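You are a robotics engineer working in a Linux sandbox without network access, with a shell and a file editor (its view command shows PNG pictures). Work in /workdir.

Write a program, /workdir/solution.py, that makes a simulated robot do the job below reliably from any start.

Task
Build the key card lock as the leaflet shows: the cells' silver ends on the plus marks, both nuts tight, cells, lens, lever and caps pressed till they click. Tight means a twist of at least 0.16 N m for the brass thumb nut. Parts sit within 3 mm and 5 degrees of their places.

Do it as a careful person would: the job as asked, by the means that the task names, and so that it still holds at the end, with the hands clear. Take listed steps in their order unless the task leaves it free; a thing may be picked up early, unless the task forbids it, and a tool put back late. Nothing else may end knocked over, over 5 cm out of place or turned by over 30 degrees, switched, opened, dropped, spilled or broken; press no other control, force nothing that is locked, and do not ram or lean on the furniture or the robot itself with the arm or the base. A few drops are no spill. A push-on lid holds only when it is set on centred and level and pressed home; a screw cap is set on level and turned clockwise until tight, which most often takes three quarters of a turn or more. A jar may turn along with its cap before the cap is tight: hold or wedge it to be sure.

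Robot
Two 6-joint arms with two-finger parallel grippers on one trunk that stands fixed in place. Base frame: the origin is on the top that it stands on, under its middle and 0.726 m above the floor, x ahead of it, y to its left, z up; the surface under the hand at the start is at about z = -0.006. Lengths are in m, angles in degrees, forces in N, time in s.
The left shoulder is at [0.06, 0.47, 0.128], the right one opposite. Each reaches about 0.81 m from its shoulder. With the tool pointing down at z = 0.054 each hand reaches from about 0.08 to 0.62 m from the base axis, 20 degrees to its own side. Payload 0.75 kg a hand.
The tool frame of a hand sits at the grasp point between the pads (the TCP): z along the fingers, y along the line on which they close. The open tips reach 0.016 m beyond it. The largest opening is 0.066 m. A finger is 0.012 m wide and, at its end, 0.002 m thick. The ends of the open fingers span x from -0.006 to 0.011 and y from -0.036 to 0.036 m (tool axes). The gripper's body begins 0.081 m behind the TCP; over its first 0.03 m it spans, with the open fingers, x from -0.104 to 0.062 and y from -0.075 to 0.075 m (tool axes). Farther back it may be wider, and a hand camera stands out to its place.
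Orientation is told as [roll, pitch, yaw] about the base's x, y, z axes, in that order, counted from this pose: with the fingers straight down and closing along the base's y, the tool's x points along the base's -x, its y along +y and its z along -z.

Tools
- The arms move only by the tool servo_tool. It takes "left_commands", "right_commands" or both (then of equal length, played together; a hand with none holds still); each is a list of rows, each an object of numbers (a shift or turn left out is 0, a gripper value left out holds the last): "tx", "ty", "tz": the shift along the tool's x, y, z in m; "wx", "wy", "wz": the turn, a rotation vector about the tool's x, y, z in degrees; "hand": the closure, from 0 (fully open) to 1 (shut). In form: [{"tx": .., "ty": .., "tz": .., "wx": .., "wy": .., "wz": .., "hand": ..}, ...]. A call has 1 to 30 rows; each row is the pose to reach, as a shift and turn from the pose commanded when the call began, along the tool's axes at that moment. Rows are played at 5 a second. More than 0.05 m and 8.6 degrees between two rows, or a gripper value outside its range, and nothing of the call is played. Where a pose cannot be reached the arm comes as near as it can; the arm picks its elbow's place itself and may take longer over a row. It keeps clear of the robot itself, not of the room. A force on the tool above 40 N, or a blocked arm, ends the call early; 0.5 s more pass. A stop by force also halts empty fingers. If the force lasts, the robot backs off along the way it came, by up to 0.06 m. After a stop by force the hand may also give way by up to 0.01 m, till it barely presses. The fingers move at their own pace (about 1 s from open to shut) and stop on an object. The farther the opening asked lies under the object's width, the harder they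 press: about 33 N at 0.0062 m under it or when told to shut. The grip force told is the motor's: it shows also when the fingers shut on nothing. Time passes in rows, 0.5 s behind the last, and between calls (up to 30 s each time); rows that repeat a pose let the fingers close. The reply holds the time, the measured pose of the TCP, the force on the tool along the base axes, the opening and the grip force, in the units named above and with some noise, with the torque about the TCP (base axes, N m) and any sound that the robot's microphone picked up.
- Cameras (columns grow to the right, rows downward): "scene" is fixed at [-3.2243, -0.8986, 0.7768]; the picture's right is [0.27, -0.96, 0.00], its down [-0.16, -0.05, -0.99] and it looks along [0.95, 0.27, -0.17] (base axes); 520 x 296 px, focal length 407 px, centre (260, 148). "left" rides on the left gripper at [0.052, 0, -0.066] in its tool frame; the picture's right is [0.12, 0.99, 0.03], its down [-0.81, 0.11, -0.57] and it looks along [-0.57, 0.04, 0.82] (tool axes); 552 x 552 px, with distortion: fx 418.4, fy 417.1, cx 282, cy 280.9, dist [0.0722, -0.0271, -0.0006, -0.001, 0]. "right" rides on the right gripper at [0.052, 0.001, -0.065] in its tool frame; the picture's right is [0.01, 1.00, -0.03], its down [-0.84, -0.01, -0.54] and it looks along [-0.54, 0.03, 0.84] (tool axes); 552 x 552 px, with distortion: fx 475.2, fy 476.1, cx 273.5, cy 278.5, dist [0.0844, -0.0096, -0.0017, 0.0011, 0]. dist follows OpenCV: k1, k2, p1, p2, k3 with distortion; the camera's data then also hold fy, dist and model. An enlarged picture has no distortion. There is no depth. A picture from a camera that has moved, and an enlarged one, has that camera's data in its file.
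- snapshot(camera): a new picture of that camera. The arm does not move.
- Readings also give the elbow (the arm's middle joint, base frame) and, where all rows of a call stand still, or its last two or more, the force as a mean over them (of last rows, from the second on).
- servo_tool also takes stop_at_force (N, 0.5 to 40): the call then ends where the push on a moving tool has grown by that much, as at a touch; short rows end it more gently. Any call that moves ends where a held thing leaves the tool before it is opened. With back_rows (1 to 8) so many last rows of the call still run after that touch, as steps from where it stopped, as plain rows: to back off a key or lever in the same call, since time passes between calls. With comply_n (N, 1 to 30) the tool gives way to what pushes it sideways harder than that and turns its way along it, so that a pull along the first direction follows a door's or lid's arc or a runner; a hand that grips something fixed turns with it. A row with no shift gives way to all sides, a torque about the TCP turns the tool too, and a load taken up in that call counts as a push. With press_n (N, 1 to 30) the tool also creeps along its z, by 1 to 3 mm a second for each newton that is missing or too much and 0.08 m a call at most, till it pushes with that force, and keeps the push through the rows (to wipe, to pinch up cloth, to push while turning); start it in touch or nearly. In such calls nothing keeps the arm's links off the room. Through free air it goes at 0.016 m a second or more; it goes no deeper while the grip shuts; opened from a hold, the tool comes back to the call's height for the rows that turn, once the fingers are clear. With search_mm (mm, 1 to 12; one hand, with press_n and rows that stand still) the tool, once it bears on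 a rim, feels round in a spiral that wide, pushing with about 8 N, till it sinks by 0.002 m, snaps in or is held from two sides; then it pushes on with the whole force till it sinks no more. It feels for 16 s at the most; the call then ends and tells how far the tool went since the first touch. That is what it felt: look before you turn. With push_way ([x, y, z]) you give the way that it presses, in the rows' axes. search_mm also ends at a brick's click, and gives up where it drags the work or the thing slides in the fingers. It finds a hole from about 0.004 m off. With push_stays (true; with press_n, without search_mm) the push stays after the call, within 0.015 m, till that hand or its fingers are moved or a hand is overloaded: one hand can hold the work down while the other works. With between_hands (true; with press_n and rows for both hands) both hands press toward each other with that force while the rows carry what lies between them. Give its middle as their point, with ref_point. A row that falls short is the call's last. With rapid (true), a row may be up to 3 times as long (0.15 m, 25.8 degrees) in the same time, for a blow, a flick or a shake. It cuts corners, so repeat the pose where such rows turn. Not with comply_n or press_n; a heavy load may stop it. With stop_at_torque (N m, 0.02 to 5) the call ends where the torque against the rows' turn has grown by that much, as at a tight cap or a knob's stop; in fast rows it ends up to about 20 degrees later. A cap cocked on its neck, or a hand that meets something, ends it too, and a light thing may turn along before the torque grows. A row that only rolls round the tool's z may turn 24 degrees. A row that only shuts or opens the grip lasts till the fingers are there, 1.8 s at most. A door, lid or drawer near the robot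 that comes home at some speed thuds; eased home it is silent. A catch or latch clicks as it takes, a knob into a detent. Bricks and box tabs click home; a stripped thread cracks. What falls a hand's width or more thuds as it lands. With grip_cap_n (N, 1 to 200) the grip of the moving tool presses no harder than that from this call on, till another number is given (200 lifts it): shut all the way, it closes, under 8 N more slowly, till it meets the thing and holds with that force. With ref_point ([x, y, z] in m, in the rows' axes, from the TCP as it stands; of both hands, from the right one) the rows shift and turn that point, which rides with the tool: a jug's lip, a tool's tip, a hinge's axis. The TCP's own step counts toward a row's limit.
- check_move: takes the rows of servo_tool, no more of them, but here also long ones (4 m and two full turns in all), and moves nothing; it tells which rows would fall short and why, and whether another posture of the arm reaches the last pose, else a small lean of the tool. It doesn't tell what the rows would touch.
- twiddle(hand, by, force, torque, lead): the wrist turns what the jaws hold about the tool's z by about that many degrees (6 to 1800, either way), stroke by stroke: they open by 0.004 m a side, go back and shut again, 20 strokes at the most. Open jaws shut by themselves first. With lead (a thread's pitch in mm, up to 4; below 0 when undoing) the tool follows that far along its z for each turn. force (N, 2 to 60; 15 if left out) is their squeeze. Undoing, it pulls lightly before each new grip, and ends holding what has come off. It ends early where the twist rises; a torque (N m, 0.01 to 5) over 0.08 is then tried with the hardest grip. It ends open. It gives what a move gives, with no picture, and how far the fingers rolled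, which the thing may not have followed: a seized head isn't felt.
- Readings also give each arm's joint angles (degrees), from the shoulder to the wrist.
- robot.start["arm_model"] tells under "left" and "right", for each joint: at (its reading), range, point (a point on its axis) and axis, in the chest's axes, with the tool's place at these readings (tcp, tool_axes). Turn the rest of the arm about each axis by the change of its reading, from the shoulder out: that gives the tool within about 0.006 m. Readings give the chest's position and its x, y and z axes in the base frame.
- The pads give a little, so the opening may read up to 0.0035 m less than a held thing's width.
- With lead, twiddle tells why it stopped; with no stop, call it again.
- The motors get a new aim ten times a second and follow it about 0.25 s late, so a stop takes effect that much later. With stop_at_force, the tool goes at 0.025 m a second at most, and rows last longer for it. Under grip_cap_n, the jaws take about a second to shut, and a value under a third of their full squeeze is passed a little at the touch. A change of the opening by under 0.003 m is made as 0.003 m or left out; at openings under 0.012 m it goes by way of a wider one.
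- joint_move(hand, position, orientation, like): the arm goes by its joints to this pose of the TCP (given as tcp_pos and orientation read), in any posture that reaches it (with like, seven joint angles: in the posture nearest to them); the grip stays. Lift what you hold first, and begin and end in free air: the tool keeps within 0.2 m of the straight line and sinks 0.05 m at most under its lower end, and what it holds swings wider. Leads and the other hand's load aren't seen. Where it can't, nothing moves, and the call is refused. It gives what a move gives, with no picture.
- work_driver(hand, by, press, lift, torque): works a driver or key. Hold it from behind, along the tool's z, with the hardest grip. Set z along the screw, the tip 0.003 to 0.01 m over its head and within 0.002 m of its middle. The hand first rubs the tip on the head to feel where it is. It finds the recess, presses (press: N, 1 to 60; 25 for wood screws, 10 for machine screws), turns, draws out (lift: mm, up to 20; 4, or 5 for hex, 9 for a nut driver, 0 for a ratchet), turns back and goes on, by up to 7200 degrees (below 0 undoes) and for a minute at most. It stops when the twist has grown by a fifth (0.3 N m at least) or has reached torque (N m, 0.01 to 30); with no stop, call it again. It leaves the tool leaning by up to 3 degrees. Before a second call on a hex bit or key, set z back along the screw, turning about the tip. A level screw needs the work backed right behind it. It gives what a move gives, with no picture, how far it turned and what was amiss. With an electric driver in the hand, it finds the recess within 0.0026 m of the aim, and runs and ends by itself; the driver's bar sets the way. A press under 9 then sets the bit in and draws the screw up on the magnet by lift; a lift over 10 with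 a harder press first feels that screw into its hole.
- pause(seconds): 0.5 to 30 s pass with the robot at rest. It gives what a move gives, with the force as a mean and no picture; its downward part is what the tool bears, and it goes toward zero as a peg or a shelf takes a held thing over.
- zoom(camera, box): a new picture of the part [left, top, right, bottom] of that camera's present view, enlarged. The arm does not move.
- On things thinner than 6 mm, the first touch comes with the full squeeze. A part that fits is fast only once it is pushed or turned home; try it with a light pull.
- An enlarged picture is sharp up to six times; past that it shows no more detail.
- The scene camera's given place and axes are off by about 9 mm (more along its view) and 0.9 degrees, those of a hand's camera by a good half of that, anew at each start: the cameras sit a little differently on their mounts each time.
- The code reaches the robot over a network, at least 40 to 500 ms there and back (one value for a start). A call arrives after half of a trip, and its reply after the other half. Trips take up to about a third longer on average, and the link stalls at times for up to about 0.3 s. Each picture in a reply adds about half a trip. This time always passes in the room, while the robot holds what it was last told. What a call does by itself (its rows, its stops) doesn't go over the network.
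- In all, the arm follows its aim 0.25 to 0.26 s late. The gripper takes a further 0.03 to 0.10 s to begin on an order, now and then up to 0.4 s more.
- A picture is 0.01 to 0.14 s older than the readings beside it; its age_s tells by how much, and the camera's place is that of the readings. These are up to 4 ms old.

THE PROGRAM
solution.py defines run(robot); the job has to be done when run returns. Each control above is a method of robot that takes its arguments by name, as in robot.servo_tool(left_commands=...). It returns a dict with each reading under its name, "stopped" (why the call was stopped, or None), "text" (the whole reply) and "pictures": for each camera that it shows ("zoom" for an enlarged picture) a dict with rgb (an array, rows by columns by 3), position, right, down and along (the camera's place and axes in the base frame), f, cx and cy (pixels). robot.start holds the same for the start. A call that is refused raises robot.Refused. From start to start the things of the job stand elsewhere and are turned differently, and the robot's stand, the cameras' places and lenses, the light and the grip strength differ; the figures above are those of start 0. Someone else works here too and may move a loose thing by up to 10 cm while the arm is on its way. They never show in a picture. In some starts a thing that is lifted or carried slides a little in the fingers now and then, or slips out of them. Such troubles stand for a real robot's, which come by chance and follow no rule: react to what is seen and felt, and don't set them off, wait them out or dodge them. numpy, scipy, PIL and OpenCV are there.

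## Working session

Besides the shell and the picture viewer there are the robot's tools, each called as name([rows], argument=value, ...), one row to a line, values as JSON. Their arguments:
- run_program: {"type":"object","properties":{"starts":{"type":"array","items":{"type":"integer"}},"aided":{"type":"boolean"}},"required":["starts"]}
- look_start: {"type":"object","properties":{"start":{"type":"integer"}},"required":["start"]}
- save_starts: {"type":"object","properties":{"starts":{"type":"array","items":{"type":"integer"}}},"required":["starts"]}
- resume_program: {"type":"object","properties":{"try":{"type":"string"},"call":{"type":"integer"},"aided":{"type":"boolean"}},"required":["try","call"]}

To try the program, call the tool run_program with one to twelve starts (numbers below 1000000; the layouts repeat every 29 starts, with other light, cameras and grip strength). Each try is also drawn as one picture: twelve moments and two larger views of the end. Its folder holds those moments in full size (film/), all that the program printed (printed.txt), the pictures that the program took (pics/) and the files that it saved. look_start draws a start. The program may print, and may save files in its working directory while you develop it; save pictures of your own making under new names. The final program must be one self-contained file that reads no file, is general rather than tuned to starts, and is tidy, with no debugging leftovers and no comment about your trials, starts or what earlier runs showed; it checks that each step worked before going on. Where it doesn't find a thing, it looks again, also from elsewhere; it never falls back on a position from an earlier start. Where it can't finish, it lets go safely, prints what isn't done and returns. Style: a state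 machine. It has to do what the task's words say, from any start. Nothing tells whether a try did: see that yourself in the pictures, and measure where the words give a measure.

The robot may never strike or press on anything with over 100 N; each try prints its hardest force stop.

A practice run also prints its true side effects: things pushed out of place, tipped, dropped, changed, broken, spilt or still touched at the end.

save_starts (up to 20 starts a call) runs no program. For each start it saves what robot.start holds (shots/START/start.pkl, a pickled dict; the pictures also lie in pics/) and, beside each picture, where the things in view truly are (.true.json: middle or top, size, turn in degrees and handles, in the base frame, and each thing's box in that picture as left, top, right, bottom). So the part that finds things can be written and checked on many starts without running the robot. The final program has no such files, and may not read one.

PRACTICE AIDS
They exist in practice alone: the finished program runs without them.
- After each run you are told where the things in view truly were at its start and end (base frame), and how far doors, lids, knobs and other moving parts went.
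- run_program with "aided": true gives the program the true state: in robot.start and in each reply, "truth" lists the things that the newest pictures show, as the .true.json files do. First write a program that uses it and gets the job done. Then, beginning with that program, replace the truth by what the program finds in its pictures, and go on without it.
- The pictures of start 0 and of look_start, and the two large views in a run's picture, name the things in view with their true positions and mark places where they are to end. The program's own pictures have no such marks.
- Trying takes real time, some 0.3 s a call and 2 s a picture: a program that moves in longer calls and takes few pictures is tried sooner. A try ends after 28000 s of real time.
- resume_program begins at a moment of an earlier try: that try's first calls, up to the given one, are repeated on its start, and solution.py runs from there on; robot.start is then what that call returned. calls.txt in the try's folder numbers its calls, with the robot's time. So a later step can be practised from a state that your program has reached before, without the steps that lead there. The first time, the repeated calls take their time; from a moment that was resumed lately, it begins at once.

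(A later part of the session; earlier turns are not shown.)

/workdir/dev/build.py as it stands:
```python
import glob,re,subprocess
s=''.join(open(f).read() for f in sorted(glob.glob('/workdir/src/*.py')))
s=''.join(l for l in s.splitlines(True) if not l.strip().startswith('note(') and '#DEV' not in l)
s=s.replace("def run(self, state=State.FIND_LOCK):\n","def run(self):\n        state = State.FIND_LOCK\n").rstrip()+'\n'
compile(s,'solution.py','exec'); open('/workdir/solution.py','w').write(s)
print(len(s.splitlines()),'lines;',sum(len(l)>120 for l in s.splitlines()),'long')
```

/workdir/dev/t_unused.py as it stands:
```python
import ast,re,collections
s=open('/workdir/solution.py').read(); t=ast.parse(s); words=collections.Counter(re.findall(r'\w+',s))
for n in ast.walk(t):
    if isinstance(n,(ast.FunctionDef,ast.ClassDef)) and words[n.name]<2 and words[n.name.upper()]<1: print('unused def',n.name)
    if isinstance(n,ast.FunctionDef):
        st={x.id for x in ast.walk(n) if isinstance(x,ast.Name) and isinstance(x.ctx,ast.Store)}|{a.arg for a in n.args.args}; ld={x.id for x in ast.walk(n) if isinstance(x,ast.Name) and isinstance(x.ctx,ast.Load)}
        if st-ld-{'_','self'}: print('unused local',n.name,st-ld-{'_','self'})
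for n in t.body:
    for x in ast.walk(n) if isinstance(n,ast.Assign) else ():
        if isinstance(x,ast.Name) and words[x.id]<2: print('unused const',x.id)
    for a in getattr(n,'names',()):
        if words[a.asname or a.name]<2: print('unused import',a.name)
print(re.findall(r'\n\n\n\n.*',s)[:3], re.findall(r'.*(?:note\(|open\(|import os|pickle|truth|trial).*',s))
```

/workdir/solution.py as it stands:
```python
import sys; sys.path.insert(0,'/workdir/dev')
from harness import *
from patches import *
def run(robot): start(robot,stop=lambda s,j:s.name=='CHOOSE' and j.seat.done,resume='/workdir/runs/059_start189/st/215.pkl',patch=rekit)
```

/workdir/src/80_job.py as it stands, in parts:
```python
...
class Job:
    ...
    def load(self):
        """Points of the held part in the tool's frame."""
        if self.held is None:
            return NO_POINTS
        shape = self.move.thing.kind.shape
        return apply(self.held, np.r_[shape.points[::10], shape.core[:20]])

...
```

```bash
cd /workdir/dev; python build.py; python t_unused.py; python -m pyflakes ../solution.py 2>&1 | head; grep -n "note(\|open(\|pickle\|truth\|DEV\|__import__\|\.force" ../solution.py; sed -n 1,125p ../solution.py
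```

```text
2751 lines; 0 long
[] []
python3.13: No module named pyflakes
"""Builds the key card lock.

The hand cameras find the lock and the parts by fitting their outlines to the pictures. The same sightings tell what
each arm's readings are off by. The state machine at the end of the file, Job, then fetches, fits and checks one part
after the other, in the leaflet's order.

Lengths are in mm and angles in radians, except at the robot's interface. Poses are 4 x 4 matrices.
"""
import enum
import functools
import itertools
import operator
from dataclasses import dataclass, field

import cv2
import numpy as np
from scipy.optimize import linear_sum_assignment
from scipy.spatial.transform import Rotation

# ---------------------------------------------------------------- geometry

DEG, TURN = np.pi / 180, 2 * np.pi
X, Y, Z = np.eye(3)
norm = np.linalg.norm
first, price, rating = operator.itemgetter(0), operator.attrgetter("cost"), operator.attrgetter("score")


def unit(v):
    return v / np.maximum(norm(v, axis=-1, keepdims=True), 1e-12)


def wrap(angle, period=TURN):
    return (angle + period / 2) % period - period / 2


def rot(vector):
    return cv2.Rodrigues(np.asarray(vector, float))[0]


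def rotvec(R):
    return Rotation.from_matrix(R[:3, :3]).as_rotvec()


def pose(R=None, p=(0, 0, 0)):
    T = np.eye(4)
    if R is not None:
        T[:3, :3] = R
    T[:3, 3] = p
    return T


def shift(x=0.0, y=0.0, z=0.0):
    return pose(p=(x, y, z))


def turn(vector, about=(0, 0, 0)):
    R = rot(vector)
    return pose(R, about - R @ np.asarray(about, float))


def inv(T):
    return pose(T[:3, :3].T, -T[:3, :3].T @ T[:3, 3])


def apply(T, points):
    return np.asarray(points, float) @ T[:3, :3].T + T[:3, 3]


def step(twist):
    """The pose given by a shift and a rotation vector."""
    return pose(rot(twist[3:]), twist[:3])


def twist_of(T):
    return np.r_[T[:3, 3], rotvec(T)]


def adjoint(T):
    """Carries a small shift and turn from the frame T into the frame that T is given in."""
    R = T[:3, :3]
    return np.block([[R, np.cross(T[:3, 3], R.T).T], [0 * R, R]])


def yaw_of(T):
    return np.arctan2(T[1, 0], T[0, 0])


def tilt_of(T):
    return np.arccos(np.clip(T[2, 2], -1, 1))


def spread(xy, z, tilt, yaw):
    """Standard deviations of a pose, given in mm and degrees."""
    return np.array([xy, xy, z, tilt * DEG, tilt * DEG, yaw * DEG])


def leeway(T, frame, sigma):
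    """The covariance of the pose T in its own frame, from deviations given in another frame."""
    carry = adjoint(inv(T) @ frame)
    return carry @ np.diag(np.square(sigma)) @ carry.T


def attitudes(count):
    """Rotations spread evenly over all there are, and those that lay an axis upright."""
    s = np.arange(count) + 0.5
    a, b, small, large = TURN * s / 2 ** 0.5, TURN * s / 1.533751, np.sqrt(s / count), np.sqrt(1 - s / count)
    even = Rotation.from_quat(np.c_[small * np.sin(a), small * np.cos(a), large * np.sin(b), large * np.cos(b)])
    return [*even.as_matrix(), *(rot(Z * yaw * DEG) @ rot(face * np.pi / 2)
                                 for yaw in range(0, 360, 10) for face in (0 * X, X, -X, Y, -Y, 2 * X))]


def lattice(centre, reach, pitch):
    """The points of a grid that reaches so far from the centre along each axis."""
    return centre + np.stack(np.meshgrid(*(np.arange(-r, r + 0.1, pitch) for r in reach)), -1).reshape(-1, 3)


def level(T):
    """The frame with the base's axes at the place of T."""
    return shift(*T[:3, 3])


# ---------------------------------------------------------------- shapes

ALONG_X = pose(rot(Y * np.pi / 2))
ALONG_Y = pose(rot(-X * np.pi / 2))
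```

```bash
cd /workdir; grep -n '"""\|#' solution.py | cut -d: -f2- | sed 's/^ *//' | grep -in "start\|trial\|earlier\|run\b\|runs\|tried\|found that\|seen in" | cut -c1-170; cat dev/t_smoke.py | head -30
```

```text
45:# The lock's frame lies on the middle of its plate: x runs from the cells to the lever, z is up.
130:"""The merit and pose of each kind, as it would lie over this point of the table or as guessed earlier."""
175:"""What has been tried for the present seat, and the places that are still to be looked at."""
183:"""A picture of a point, by the nearer arm if it can, from another side than some earlier views."""
208:"""Runs the nut down with the wrist, stroke by stroke, and twists it till the torque shows that it is tight."""
from lib import *
from patches import *
a='21_101'; n0=min(k for k in (int(os.path.basename(f)[:-4]) for f in glob.glob(rundir(a)+'/st/*.pkl')) if k>0); job=jobat(a,n0); sc=job.scene; rekit(job)
sc.fixtures.insert(1,(walls_shape(),sc.lock)); V=[v for n,_,v in views(a,job,lambda n:45<n<=n0)]
sc.find_cartons(V); print([(T[:2,3],S.bounds[1]) for S,T in sc.cartons]); sc.scan(V[3])
for th in sc.named('cell'):
    t0=time.time(); m=plan_move(sc,job.arms,th,sc.seats[3],14); print(th.place,m.cost,m.seat is not None,180-tilt_of(m.source.T@m.grip.T)/DEG,time.time()-t0)
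print(len(plan_route(sc,m.arm,m.arm.reach(shift(z=55)@m.source.T@m.grip.T),np.zeros((0,3)))))
```

```bash
cd /workdir; head -3 solution.py; wc -l solution.py; cp solution.py dev/final_b.txt; md5sum solution.py; ls runs | tail -2
```

```text
"""Builds the key card lock.

The hand cameras find the lock and the parts by fitting their outlines to the pictures. The same sightings tell what
2751 solution.py
c870cb0fc27e25efc050f501aa4ee8c3  solution.py
064_start189
065_start189
```

run_program(starts=[191,192,193,194,195,196,197,198,199,200])

```text
start 191: the program ran to its end; ended at 1359 s after 771 calls; force stops 0; side effects: none; picture: runs/066_start191/film.png
truly, at the start (base frame, m): circuit board middle [0.404, 0.275, 0.001], turned 50.0 degrees; reader coil middle [0.66, -0.301, -0.001], turned 138.0 degrees; lock motor middle [0.189, 0.452, 0.003], turned 37.0 degrees; lever hub middle [0.295, -0.334, 0.003], turned 163.0 degrees; spring ring middle [0.184, 0.182, -0.001], turned 56.0 degrees; square spindle middle [0.505, -0.253, 0.024], turned -7.0 degrees; key cylinder middle [0.151, -0.015, 0.005], turned -107.0 degrees; lock cover middle [0.424, -0.013, 0.011], turned -80.0 degrees; orange lock cell middle [0.376, -0.335, 0.001], turned -1.0 degrees; orange lock cell middle [0.337, 0.293, 0.001], turned -71.0 degrees; orange lock cell middle [0.48, 0.175, 0.001], turned -81.0 degrees; orange lock cell middle [0.139, 0.265, 0.001], turned -85.0 degrees; brass thumb nut middle [0.097, 0.106, 0.001], turned 162.0 degrees; brass thumb nut middle [0.414, -0.27, 0.001], turned 59.0 degrees; reader lens middle [0.448, 0.33, 0.0], turned 157.0 degrees; keyhole cap middle [0.587, -0.212, 0.0], turned 168.0 degrees
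truly, at the end (base frame, m): lock cover middle [0.308, -0.025, 0.04], turned -83.0 degrees; brass thumb nut middle [0.29, 0.132, 0.059], turned 166.0 degrees; brass thumb nut middle [0.327, -0.181, 0.059], turned -170.0 degrees; reader lens middle [0.308, -0.023, 0.058], turned -104.0 degrees; keyhole cap middle [0.322, -0.143, 0.058], turned -171.0 degrees; door lever middle [0.269, -0.112, 0.071], turned -81.0 degrees; lever cap middle [0.317, -0.105, 0.091], turned 52.0 degrees; carton of spare cells middle [0.422, 0.548, 0.023], turned -67.0 degrees; wooden spindle holder middle [0.505, -0.254, 0.005], turned -84.0 degrees; carton of blank cards middle [0.632, -0.491, 0.026], turned -59.0 degrees
inspect: the cell needs another grip
The lock is built.

start 192: the program ran to its end; ended at 1813 s after 793 calls; force stops 0; side effects: none; picture: runs/066_start192/film.png
truly, at the start (base frame, m): circuit board middle [0.451, 0.264, 0.007], turned -156.0 degrees; reader coil middle [0.237, -0.397, 0.005], turned -154.0 degrees; lock motor middle [0.507, 0.37, 0.009], turned -59.0 degrees; lever hub middle [0.13, 0.292, 0.008], turned -168.0 degrees; spring ring middle [0.199, -0.034, 0.005], turned -113.0 degrees; lock cover middle [0.373, -0.018, 0.016], turned -84.0 degrees; orange lock cell middle [0.067, 0.229, 0.006], turned 161.0 degrees; orange lock cell middle [0.098, 0.063, 0.006], turned 171.0 degrees; orange lock cell middle [0.155, -0.384, 0.006], turned -179.0 degrees; orange lock cell middle [0.521, -0.344, 0.006], turned -36.0 degrees; brass thumb nut middle [0.286, 0.243, 0.007], turned -30.0 degrees; brass thumb nut middle [0.354, -0.447, 0.007], turned 110.0 degrees; reader lens middle [0.279, 0.331, 0.006], turned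 -9.0 degrees; keyhole cap middle [0.346, -0.343, 0.006], turned 15.0 degrees; door lever middle [0.408, -0.31, 0.018], turned -170.0 degrees; lever cap middle [0.231, 0.159, 0.006], turned 77.0 degrees
truly, at the end (base frame, m): lock cover middle [0.285, -0.052, 0.045], turned -88.0 degrees; brass thumb nut middle [0.281, 0.105, 0.064], turned -93.0 degrees; brass thumb nut middle [0.29, -0.206, 0.064], turned 49.0 degrees; reader lens middle [0.285, -0.05, 0.064], turned -139.0 degrees; keyhole cap middle [0.289, -0.169, 0.063], turned -74.0 degrees; door lever middle [0.239, -0.132, 0.076], turned -89.0 degrees; lever cap middle [0.287, -0.131, 0.096], turned 93.0 degrees; wooden spindle holder middle [0.222, -0.325, 0.01], turned -127.0 degrees; carton of spare cells middle [0.564, 0.482, 0.031], turned -104.0 degrees; carton of blank cards middle [0.579, -0.517, 0.028], turned -118.0 degrees
The lock is built.

start 193: the program ran to its end; ended at 1454 s after 796 calls; force stops 0; side effects: none; picture: runs/066_start193/film.png
truly, at the start (base frame, m): circuit board middle [0.521, -0.321, 0.006], turned -24.0 degrees; square spindle middle [0.418, -0.349, 0.029], turned 85.0 degrees; key cylinder middle [0.602, -0.323, 0.01], turned 137.0 degrees; lock cover middle [0.421, -0.077, 0.016], turned -81.0 degrees; orange lock cell middle [0.473, 0.314, 0.005], turned 118.0 degrees; reader lens middle [0.353, -0.46, 0.005], turned -33.0 degrees; wooden spindle holder middle [0.418, -0.349, 0.009], turned -77.0 degrees; carton of spare cells middle [0.585, 0.435, 0.03], turned -91.0 degrees; carton of blank cards middle [0.641, -0.616, 0.03], turned -83.0 degrees
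truly, at the end (base frame, m): lock cover middle [0.317, -0.091, 0.046], turned -87.0 degrees; door lever middle [0.269, -0.178, 0.079], turned -86.0 degrees; lever cap middle [0.321, -0.175, 0.1], turned 69.0 degrees; wooden spindle holder middle [0.417, -0.349, 0.009], turned -83.0 degrees; carton of spare cells middle [0.585, 0.435, 0.03], turned -91.0 degrees
The lock is built.

start 194: the program ran to its end; ended at 1591 s after 811 calls; force stops 0; side effects: none; picture: runs/066_start194/film.png
truly, at the start (base frame, m): circuit board middle [0.047, 0.262, 0.007], turned 21.0 degrees; reader coil middle [0.408, -0.395, 0.005], turned 78.0 degrees; lock motor middle [0.389, 0.347, 0.009], turned -142.0 degrees; lever hub middle [0.279, 0.243, 0.008], turned 2.0 degrees; spring ring middle [0.376, 0.234, 0.005], turned -147.0 degrees; key cylinder middle [0.215, 0.217, 0.011], turned -170.0 degrees; lock cover middle [0.459, -0.041, 0.017], turned -82.0 degrees; orange lock cell middle [0.224, -0.395, 0.006], turned 98.0 degrees; orange lock cell middle [0.103, 0.034, 0.006], turned -32.0 degrees; orange lock cell middle [0.384, -0.299, 0.006], turned 26.0 degrees; orange lock cell middle [0.401, -0.507, 0.006], turned 35.0 degrees; brass thumb nut middle [0.193, 0.253, 0.006], turned 116.0 degrees; brass thumb nut middle [0.196, -0.148, 0.006], turned 23.0 degrees; reader lens middle [0.47, -0.352, 0.006], turned -159.0 degrees; keyhole cap middle [0.159, -0.027, 0.005], turned 57.0 degrees; door lever middle [0.068, -0.245, 0.011], turned -179.0 degrees
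truly, at the end (base frame, m): lock cover middle [0.308, -0.026, 0.047], turned -81.0 degrees; brass thumb nut middle [0.283, 0.134, 0.066], turned -125.0 degrees; brass thumb nut middle [0.331, -0.189, 0.066], turned -118.0 degrees; reader lens middle [0.307, -0.025, 0.066], turned 50.0 degrees; keyhole cap middle [0.326, -0.148, 0.066], turned -84.0 degrees; door lever middle [0.27, -0.117, 0.079], turned -80.0 degrees; lever cap middle [0.32, -0.108, 0.1], turned 26.0 degrees; wooden spindle holder middle [0.306, -0.289, 0.01], turned -81.0 degrees; carton of spare cells middle [0.521, 0.518, 0.028], turned -120.0 degrees; carton of blank cards middle [0.59, -0.462, 0.029], turned -128.0 degrees
pick: the hub has moved
carry: the right arm stopped: stopped in row 12 (right hand): the held thing left the tool; the commanded pose is now the measured one
The lock is built.

start 195: the program ran to its end; ended at 1378 s after 752 calls; force stops 0; side effects: none; picture: runs/066_start195/film.png
truly, at the start (base frame, m): circuit board middle [0.28, 0.503, 0.005], turned 99.0 degrees; reader coil middle [0.484, -0.301, 0.003], turned -101.0 degrees; lock motor middle [0.373, 0.444, 0.007], turned 52.0 degrees; lever hub middle [0.384, 0.331, 0.007], turned -54.0 degrees; spring ring middle [0.289, -0.217, 0.003], turned 43.0 degrees; key cylinder middle [0.144, -0.258, 0.009], turned -11.0 degrees; lock cover middle [0.377, 0.026, 0.015], turned -102.0 degrees; orange lock cell middle [0.305, 0.406, 0.005], turned -172.0 degrees; orange lock cell middle [0.495, 0.274, 0.005], turned 10.0 degrees; orange lock cell middle [0.134, 0.033, 0.005], turned 75.0 degrees; orange lock cell middle [0.148, 0.314, 0.005], turned -33.0 degrees; brass thumb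 nut middle [0.077, 0.059, 0.005], turned 174.0 degrees; brass thumb nut middle [0.087, -0.181, 0.005], turned -70.0 degrees; reader lens middle [0.139, -0.348, 0.004], turned 25.0 degrees; keyhole cap middle [0.12, 0.139, 0.004], turned 169.0 degrees; door lever middle [0.386, -0.279, 0.009], turned -92.0 degrees
truly, at the end (base frame, m): lock cover middle [0.247, 0.054, 0.045], turned -101.0 degrees; brass thumb nut middle [0.279, 0.21, 0.064], turned -108.0 degrees; brass thumb nut middle [0.217, -0.104, 0.064], turned 160.0 degrees; reader lens middle [0.247, 0.055, 0.064], turned -47.0 degrees; keyhole cap middle [0.224, -0.064, 0.063], turned -53.0 degrees; door lever middle [0.182, -0.017, 0.076], turned -100.0 degrees; lever cap middle [0.231, -0.026, 0.097], turned 94.0 degrees; carton of blank cards middle [0.356, -0.48, 0.026], turned -58.0 degrees; wooden spindle holder middle [0.188, -0.245, 0.009], turned -107.0 degrees; carton of spare cells middle [0.629, 0.505, 0.027], turned -59.0 degrees
pick: the right arm stopped: out of reach
The lock is built.

start 196: the program ran to its end; ended at 1590 s after 861 calls; force stops 1, the hardest at 50 N; side effects: none; picture: runs/066_start196/film.png
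truly, at the start (base frame, m): circuit board middle [0.291, 0.191, -0.001], turned -94.0 degrees; reader coil middle [0.164, -0.219, -0.003], turned 149.0 degrees; lock motor middle [0.131, 0.078, 0.001], turned -161.0 degrees; lever hub middle [0.342, 0.058, 0.0], turned 13.0 degrees; spring ring middle [0.443, 0.239, -0.003], turned 84.0 degrees; square spindle middle [0.429, -0.333, 0.021], turned -147.0 degrees; lock cover middle [0.46, -0.104, 0.008], turned -89.0 degrees; orange lock cell middle [0.225, -0.469, -0.002], turned -9.0 degrees; orange lock cell middle [0.377, 0.107, -0.002], turned 9.0 degrees; orange lock cell middle [0.197, -0.352, -0.002], turned 1.0 degrees; orange lock cell middle [0.243, -0.519, -0.002], turned 73.0 degrees; brass thumb nut middle [0.44, -0.467, -0.001], turned 32.0 degrees; brass thumb nut middle [0.224, 0.109, -0.001], turned 87.0 degrees; reader lens middle [0.322, 0.25, -0.002], turned 23.0 degrees; keyhole cap middle [0.56, -0.425, -0.002], turned 178.0 degrees; door lever middle [0.092, -0.607, 0.003], turned -12.0 degrees
truly, at the end (base frame, m): lock cover middle [0.305, -0.143, 0.036], turned -92.0 degrees; brass thumb nut middle [0.3, -0.294, 0.054], turned 43.0 degrees; reader lens middle [0.305, -0.142, 0.054], turned 35.0 degrees; door lever middle [0.256, -0.216, 0.066], turned -94.0 degrees; lever cap middle [0.303, -0.22, 0.085], turned 23.0 degrees; wooden spindle holder middle [0.429, -0.334, 0.002], turned -43.0 degrees; carton of spare cells middle [0.536, 0.331, 0.021], turned -109.0 degrees; carton of blank cards middle [0.498, -0.677, 0.024], turned -90.0 degrees
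set_down: the right arm stopped: stopped in row 1 (right hand): the force on the tool passed its limit at 50 N (the readings are from after the stop); the commanded pose is now the measured one
pick: the right arm stopped: out of reach
line_up: the key cylinder has turned in the fingers
The lock is built.

start 197: the program ran to its end; ended at 1457 s after 775 calls; force stops 0; side effects: none; picture: runs/066_start197/film.png
truly, at the start (base frame, m): circuit board middle [0.585, 0.365, 0.005], turned 81.0 degrees; reader coil middle [0.192, 0.436, 0.004], turned 12.0 degrees; lock motor middle [0.514, -0.3, 0.007], turned -111.0 degrees; lever hub middle [0.125, -0.069, 0.007], turned 93.0 degrees; spring ring middle [0.207, -0.441, 0.004], turned -11.0 degrees; square spindle middle [0.269, -0.181, 0.027], turned -20.0 degrees; key cylinder middle [0.412, -0.36, 0.009], turned 98.0 degrees; lock cover middle [0.394, 0.027, 0.015], turned -91.0 degrees; orange lock cell middle [0.579, 0.306, 0.005], turned -2.0 degrees; orange lock cell middle [0.37, 0.23, 0.005], turned 21.0 degrees; brass thumb nut middle [0.389, -0.208, 0.005], turned -26.0 degrees; reader lens middle [0.236, -0.268, 0.004], turned 101.0 degrees; door lever middle [0.392, -0.287, 0.009], turned -176.0 degrees; lever cap middle [0.175, -0.271, 0.004], turned -44.0 degrees; wooden spindle holder middle [0.269, -0.181, 0.009], turned -127.0 degrees; card lock leaflet middle [0.586, -0.039, 0.135], turned -91.0 degrees
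truly, at the end (base frame, m): reader coil middle [0.299, 0.039, 0.039], turned 114.0 degrees; lock cover middle [0.298, 0.038, 0.043], turned -94.0 degrees; brass thumb nut middle [0.287, -0.114, 0.061], turned -144.0 degrees; reader lens middle [0.298, 0.039, 0.061], turned -114.0 degrees; keyhole cap middle [0.289, -0.076, 0.06], turned -157.0 degrees; door lever middle [0.245, -0.034, 0.073], turned -95.0 degrees; lever cap middle [0.292, -0.039, 0.092], turned -170.0 degrees; carton of blank cards middle [0.487, -0.479, 0.03], turned -46.0 degrees; wooden spindle holder middle [0.269, -0.182, 0.009], turned -126.0 degrees; carton of spare cells middle [0.552, 0.592, 0.03], turned -95.0 degrees
pick: the cell has moved
The lock is built.

start 198: the program ran to its end; ended at 1793 s after 874 calls; force stops 0; side effects: none; picture: runs/066_start198/film.png
truly, at the start (base frame, m): circuit board middle [0.223, -0.421, 0.004], turned 124.0 degrees; reader coil middle [0.198, -0.512, 0.002], turned 75.0 degrees; lock motor middle [0.416, 0.238, 0.006], turned 107.0 degrees; lever hub middle [0.136, -0.031, 0.005], turned 31.0 degrees; spring ring middle [0.193, 0.382, 0.002], turned 31.0 degrees; square spindle middle [0.366, -0.288, 0.026], turned -54.0 degrees; key cylinder middle [0.194, 0.111, 0.007], turned -39.0 degrees; lock cover middle [0.35, -0.042, 0.013], turned -90.0 degrees; orange lock cell middle [0.152, -0.137, 0.003], turned 125.0 degrees; orange lock cell middle [0.12, 0.183, 0.003], turned 60.0 degrees; orange lock cell middle [0.323, 0.285, 0.003], turned 149.0 degrees; orange lock cell middle [-0.036, -0.251, 0.003], turned -116.0 degrees; brass thumb nut middle [0.573, -0.366, 0.003], turned 64.0 degrees; brass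 thumb nut middle [0.144, -0.328, 0.003], turned -41.0 degrees; reader lens middle [0.26, 0.237, 0.003], turned -174.0 degrees; keyhole cap middle [0.388, -0.516, 0.002], turned -144.0 degrees
truly, at the end (base frame, m): lock cover middle [0.246, -0.104, 0.042], turned -87.0 degrees; brass thumb nut middle [0.256, -0.257, 0.06], turned -5.0 degrees; brass thumb nut middle [0.238, 0.051, 0.06], turned -100.0 degrees; reader lens middle [0.246, -0.102, 0.06], turned 172.0 degrees; keyhole cap middle [0.253, -0.22, 0.06], turned 54.0 degrees; door lever middle [0.203, -0.185, 0.072], turned -87.0 degrees; lever cap middle [0.251, -0.182, 0.092], turned -99.0 degrees; wooden spindle holder middle [0.367, -0.287, 0.007], turned -70.0 degrees; carton of spare cells middle [0.482, 0.431, 0.028], turned -51.0 degrees; carton of blank cards middle [0.5, -0.566, 0.026], turned -63.0 degrees
inspect: the hub is not where it was
The lock is built.

start 199: the program ran to its end; ended at 1975 s after 917 calls; force stops 0; side effects: none; picture: runs/066_start199/film.png
truly, at the start (base frame, m): circuit board middle [0.522, -0.384, 0.005], turned 7.0 degrees; reader coil middle [0.046, -0.345, 0.003], turned 72.0 degrees; lock motor middle [0.133, 0.335, 0.007], turned -100.0 degrees; lever hub middle [0.395, -0.453, 0.006], turned 26.0 degrees; spring ring middle [0.376, -0.377, 0.003], turned 130.0 degrees; square spindle middle [0.347, -0.277, 0.028], turned 113.0 degrees; key cylinder middle [0.153, -0.303, 0.009], turned 132.0 degrees; lock cover middle [0.325, -0.014, 0.015], turned -90.0 degrees; orange lock cell middle [0.393, 0.135, 0.004], turned -149.0 degrees; orange lock cell middle [0.372, 0.201, 0.004], turned -142.0 degrees; orange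 lock cell middle [0.401, 0.07, 0.004], turned -145.0 degrees; orange lock cell middle [0.18, -0.37, 0.004], turned 106.0 degrees; brass thumb nut middle [0.256, 0.353, 0.005], turned 76.0 degrees; brass thumb nut middle [0.313, -0.366, 0.005], turned 1.0 degrees; reader lens middle [0.092, 0.013, 0.004], turned -97.0 degrees; keyhole cap middle [0.105, 0.097, 0.004], turned 159.0 degrees
truly, at the end (base frame, m): lock cover middle [0.223, -0.087, 0.044], turned -90.0 degrees; brass thumb nut middle [0.223, 0.07, 0.062], turned 56.0 degrees; brass thumb nut middle [0.223, -0.243, 0.062], turned 45.0 degrees; reader lens middle [0.223, -0.086, 0.062], turned -23.0 degrees; keyhole cap middle [0.222, -0.205, 0.062], turned -22.0 degrees; door lever middle [0.174, -0.167, 0.074], turned -89.0 degrees; lever cap middle [0.222, -0.167, 0.094], turned 151.0 degrees; carton of spare cells middle [0.406, 0.475, 0.027], turned -91.0 degrees; wooden spindle holder middle [0.347, -0.277, 0.008], turned -76.0 degrees; carton of blank cards middle [0.452, -0.55, 0.026], turned -92.0 degrees
carry: the right arm stopped: stopped in row 9 (right hand): the held thing left the tool; the commanded pose is now the measured one
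pick: the right arm stopped: stopped in row 5 (right hand): the held thing left the tool; the commanded pose is now the measured one
The lock is built.

start 200: the program ran to its end; ended at 1498 s after 775 calls; force stops 0; side effects: none; picture: runs/066_start200/film.png
truly, at the start (base frame, m): circuit board middle [0.56, 0.275, 0.007], turned 169.0 degrees; reader coil middle [0.184, -0.447, 0.005], turned 101.0 degrees; lock motor middle [0.363, -0.448, 0.009], turned -96.0 degrees; lever hub middle [0.219, 0.489, 0.009], turned 155.0 degrees; spring ring middle [0.411, 0.37, 0.005], turned 164.0 degrees; lock cover middle [0.429, 0.012, 0.017], turned -84.0 degrees; orange lock cell middle [0.281, 0.28, 0.007], turned 167.0 degrees; orange lock cell middle [0.071, -0.186, 0.007], turned -166.0 degrees; orange lock cell middle [0.526, 0.202, 0.007], turned -164.0 degrees; orange lock cell middle [0.289, 0.204, 0.007], turned 100.0 degrees; reader lens middle [0.438, -0.236, 0.006], turned -12.0 degrees; door lever middle [0.179, -0.067, 0.011], turned -176.0 degrees; lever cap middle [0.352, 0.249, 0.006], turned 130.0 degrees; wooden spindle holder middle [0.358, -0.27, 0.011], turned -99.0 degrees; card lock leaflet middle [0.597, -0.126, 0.123], turned -91.0 degrees
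truly, at the end (base frame, m): lock cover middle [0.305, -0.04, 0.045], turned -90.0 degrees; brass thumb nut middle [0.305, -0.196, 0.064], turned -97.0 degrees; brass thumb nut middle [0.307, 0.114, 0.064], turned -89.0 degrees; reader lens middle [0.305, -0.038, 0.064], turned -173.0 degrees; keyhole cap middle [0.305, -0.157, 0.063], turned -96.0 degrees; door lever middle [0.257, -0.117, 0.076], turned -92.0 degrees; lever cap middle [0.305, -0.118, 0.096], turned -140.0 degrees; wooden spindle holder middle [0.356, -0.271, 0.011], turned -100.0 degrees; carton of spare cells middle [0.553, 0.443, 0.032], turned -133.0 degrees; carton of blank cards middle [0.509, -0.578, 0.028], turned -106.0 degrees
inspect: the coil needs another grip
The lock is built.
```

```bash
cd /workdir/runs/066_start196; ls; ls film; ls pics | wc -l; ls pics | sed -n '1,4p;100,104p'; ls pics | tail -3; sed -n 1,3p calls.txt | cut -c1-250; grep -n "limit at\|out of reach" calls.txt | cut -c1-300; for d in ../066_*; do echo $d snaps $(grep -c snap $d/calls.txt) thuds $(grep -c thud $d/calls.txt) cracks $(grep -c crack $d/calls.txt) torque $(grep -c "torque grew" $d/calls.txt); done
```

```text
calls.txt
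film
film.png
pics
printed.txt
solution.py
00_0s.png
01_49s.png
02_84s.png
03_159s.png
04_256s.png
05_363s.png
06_565s.png
07_739s.png
08_910s.png
09_1124s.png
10_1317s.png
11_1590s.png
410
000_left.json
000_left.png
000_right.json
000_right.png
160_left.png
164_right.json
164_right.png
168_right.json
168_right.png
921_right.png
923_right.json
923_right.png
1 1.4 s joint_move
2 2.9 s joint_move
3 3.7 s joint_move
../066_start191 snaps 178 thuds 0 cracks 0 torque 0
../066_start192 snaps 187 thuds 0 cracks 0 torque 0
../066_start193 snaps 191 thuds 0 cracks 0 torque 0
../066_start194 snaps 190 thuds 0 cracks 0 torque 0
../066_start195 snaps 180 thuds 0 cracks 0 torque 0
../066_start196 snaps 202 thuds 0 cracks 0 torque 0
../066_start197 snaps 186 thuds 0 cracks 0 torque 0
../066_start198 snaps 200 thuds 0 cracks 0 torque 0
../066_start199 snaps 225 thuds 0 cracks 0 torque 0
../066_start200 snaps 187 thuds 0 cracks 0 torque 0
```

View /workdir/runs/066_start193/film.png

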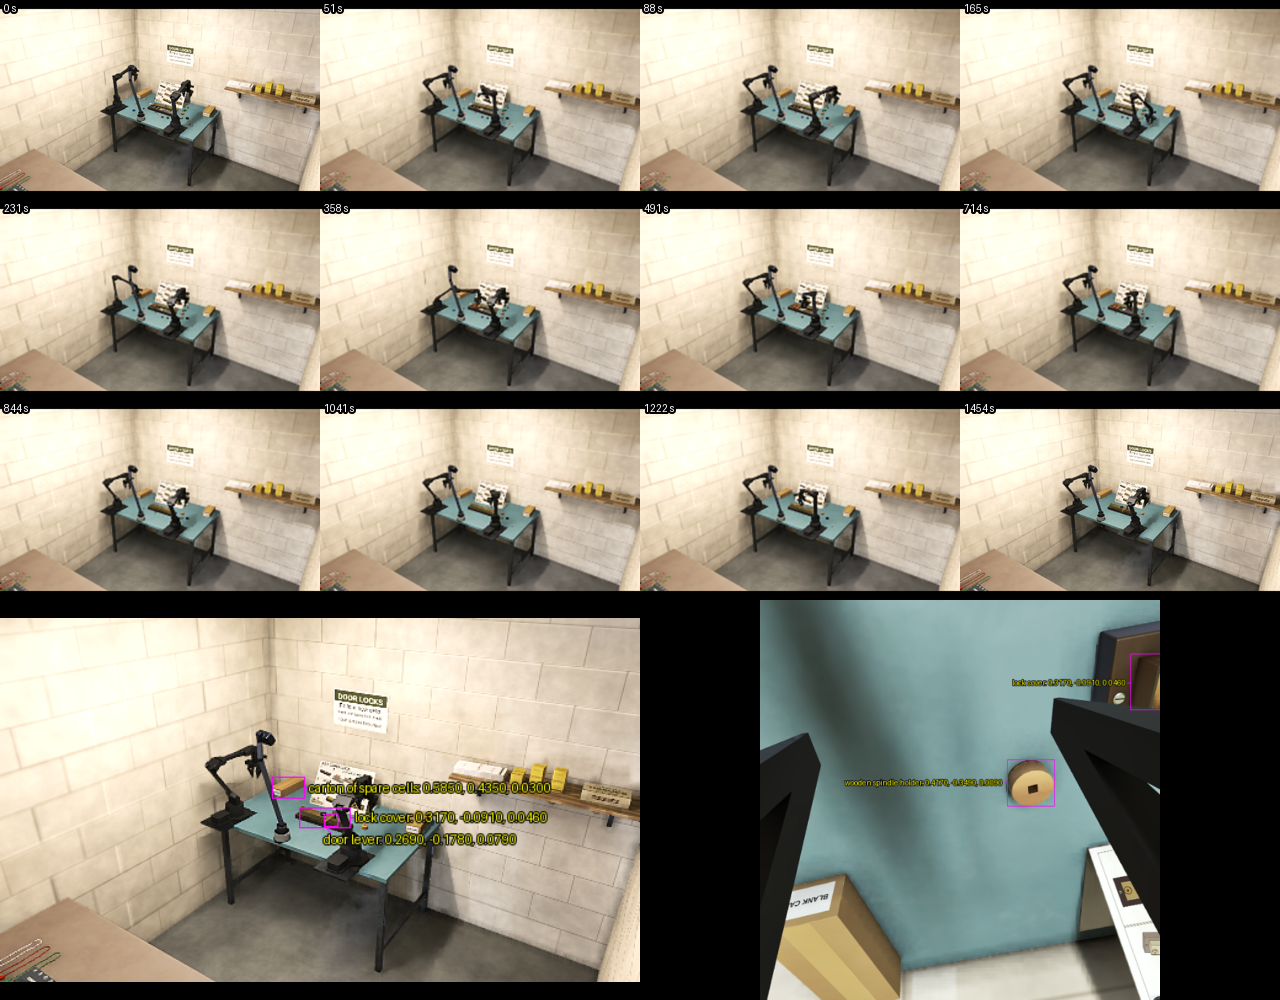

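```bash
cd /workdir/dev; cat ../runs/066_start196/pics/164_right.json | head -c 700; echo; grep -n "^BAYS\|HUB_X" ../src/40_lock.py | head -3; cat > verify.py <<'E'
"""Close views of unaided tries: cells and inner parts before the cover, the outside at the end."""
import sys,glob,json,cv2,numpy as np
def sheet(run,covers,out):
    rows=[]
    for s,(x,y,z,yaw) in covers.items():
        a=np.radians(yaw); R=np.array([[np.cos(a),-np.sin(a),0],[np.sin(a),np.cos(a),0],[0,0,1]]); P=[]
        for f in sorted(glob.glob(f'/workdir/runs/{run:03d}_start{s}/pics/*t.png'),key=lambda f:int(f.split('/')[-1].split('_')[0])):
            P.append((f,json.load(open(f[:-3]+'json'))))
        def proj(j,p):
            v=(np.array(p)/1e3@R.T+(x,y,z)-j['position'])@np.array([j['right'],j['down'],j['along']]).T
            return v[:,:2]/np.maximum(v[:,2:],1e-3)*j['f']+(j['cx'],j['cy']),v[:,2]
        def last(pts,test,lo=.11,hi=.3):
            for f,j in P[::-1]:
                uv,d=proj(j,pts)
                if uv.min()<15 or uv.max()>537 or not lo<d.mean()<hi: continue
                im=cv2.imread(f); c=(uv.min(0)+uv.max(0))/2; r=np.ptp(uv,axis=0).max()/2+45
                if test(cv2.cvtColor(im,cv2.COLOR_BGR2HSV),j):
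                    k=165/r; t=cv2.warpAffine(im,np.float32([[k,0,165-k*c[0]],[0,k,165-k*c[1]]]),(330,330),flags=cv2.INTER_CUBIC)
                    cv2.putText(t,f"{s} {f.split('/')[-1][:-4]}",(3,14),0,.5,(0,255,255)); return t
            return np.zeros((330,330,3),np.uint8)
        def at(h,j,pts): uv=np.clip(proj(j,pts)[0].astype(int),0,551); return h[uv[:,1],uv[:,0]].astype(int)
        cells=[(u,v,-3) for u in(-60,-116) for v in(-15,15)]
        orange=lambda h,j:all(c[0]<14 and c[1]>150 and c[2]>90 for c in at(h,j,cells))
        ring=[(80+16*np.cos(t),16*np.sin(t),1) for t in np.arange(12)*.52]
        blue=lambda h,j:sum(98<c[0]<122 and c[1]>100 for c in at(h,j,ring))>7
        free=lambda pts:lambda h,j:all(c[1]>60 and c[2]>60 for c in at(h,j,pts))
        rows.append(np.hstack([last([(u,v,-5) for u in(-40,-138) for v in(-18,18)],orange),last([(-15,0,0),(128,0,0),(80,0,38)],blue),
            last([(-160,0,20),(-120,0,15)],free([(-140,0,15),(-170,20,15)])),last([(-25,0,20),(25,0,20)],free([(-30,20,15),(30,-20,15)])),last([(165,0,20),(80,0,55),(80,-60,35)],free([(140,15,15),(170,-20,15)]))]))
    cv2.imwrite(out,np.vstack(rows))
if __name__=='__main__':
    C={191:(.308,-.025,.04,-83),192:(.285,-.052,.045,-88),193:(.317,-.091,.046,-87),194:(.308,-.026,.047,-81),195:(.247,.054,.045,-101)}
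    sheet(66,C,'/workdir/view/fin_a.png')
    C={196:(.305,-.143,.036,-92),197:(.298,.038,.043,-94),198:(.246,-.104,.042,-87),199:(.223,-.087,.044,-90),200:(.305,-.04,.045,-90)}
    sheet(66,C,'/workdir/view/fin_b.png')
E
python verify.py
```

```text
{"position": [0.1902, -0.4679, 0.1377], "right": [0.1359, 0.9899, -0.0416], "down": [0.8986, -0.1055, 0.4258], "along": [0.4171, -0.0952, -0.9039], "f": 456.3, "cx": 270.2, "cy": 277.6, "fy": 457.9, "dist": [0.0752, -0.0178, 0.0006, 0.0004, 0], "model": "radial", "age_s": 0.033}
6:STUD_X, HUB_X, KEY_X, MOTOR_X, BOARD_X = 162.5, 82.5, 122.5, 40.5, -1.5
7:BAYS = [(x, y) for x in (-119.5, -61.5) for y in (16.0, -16.0)]
48:    for x, radius, bore, top, gap in ((HUB_X, 18, 12.9, 5.9, 0.3), (KEY_X, 12, 8.95, 7.8, 0)):
```

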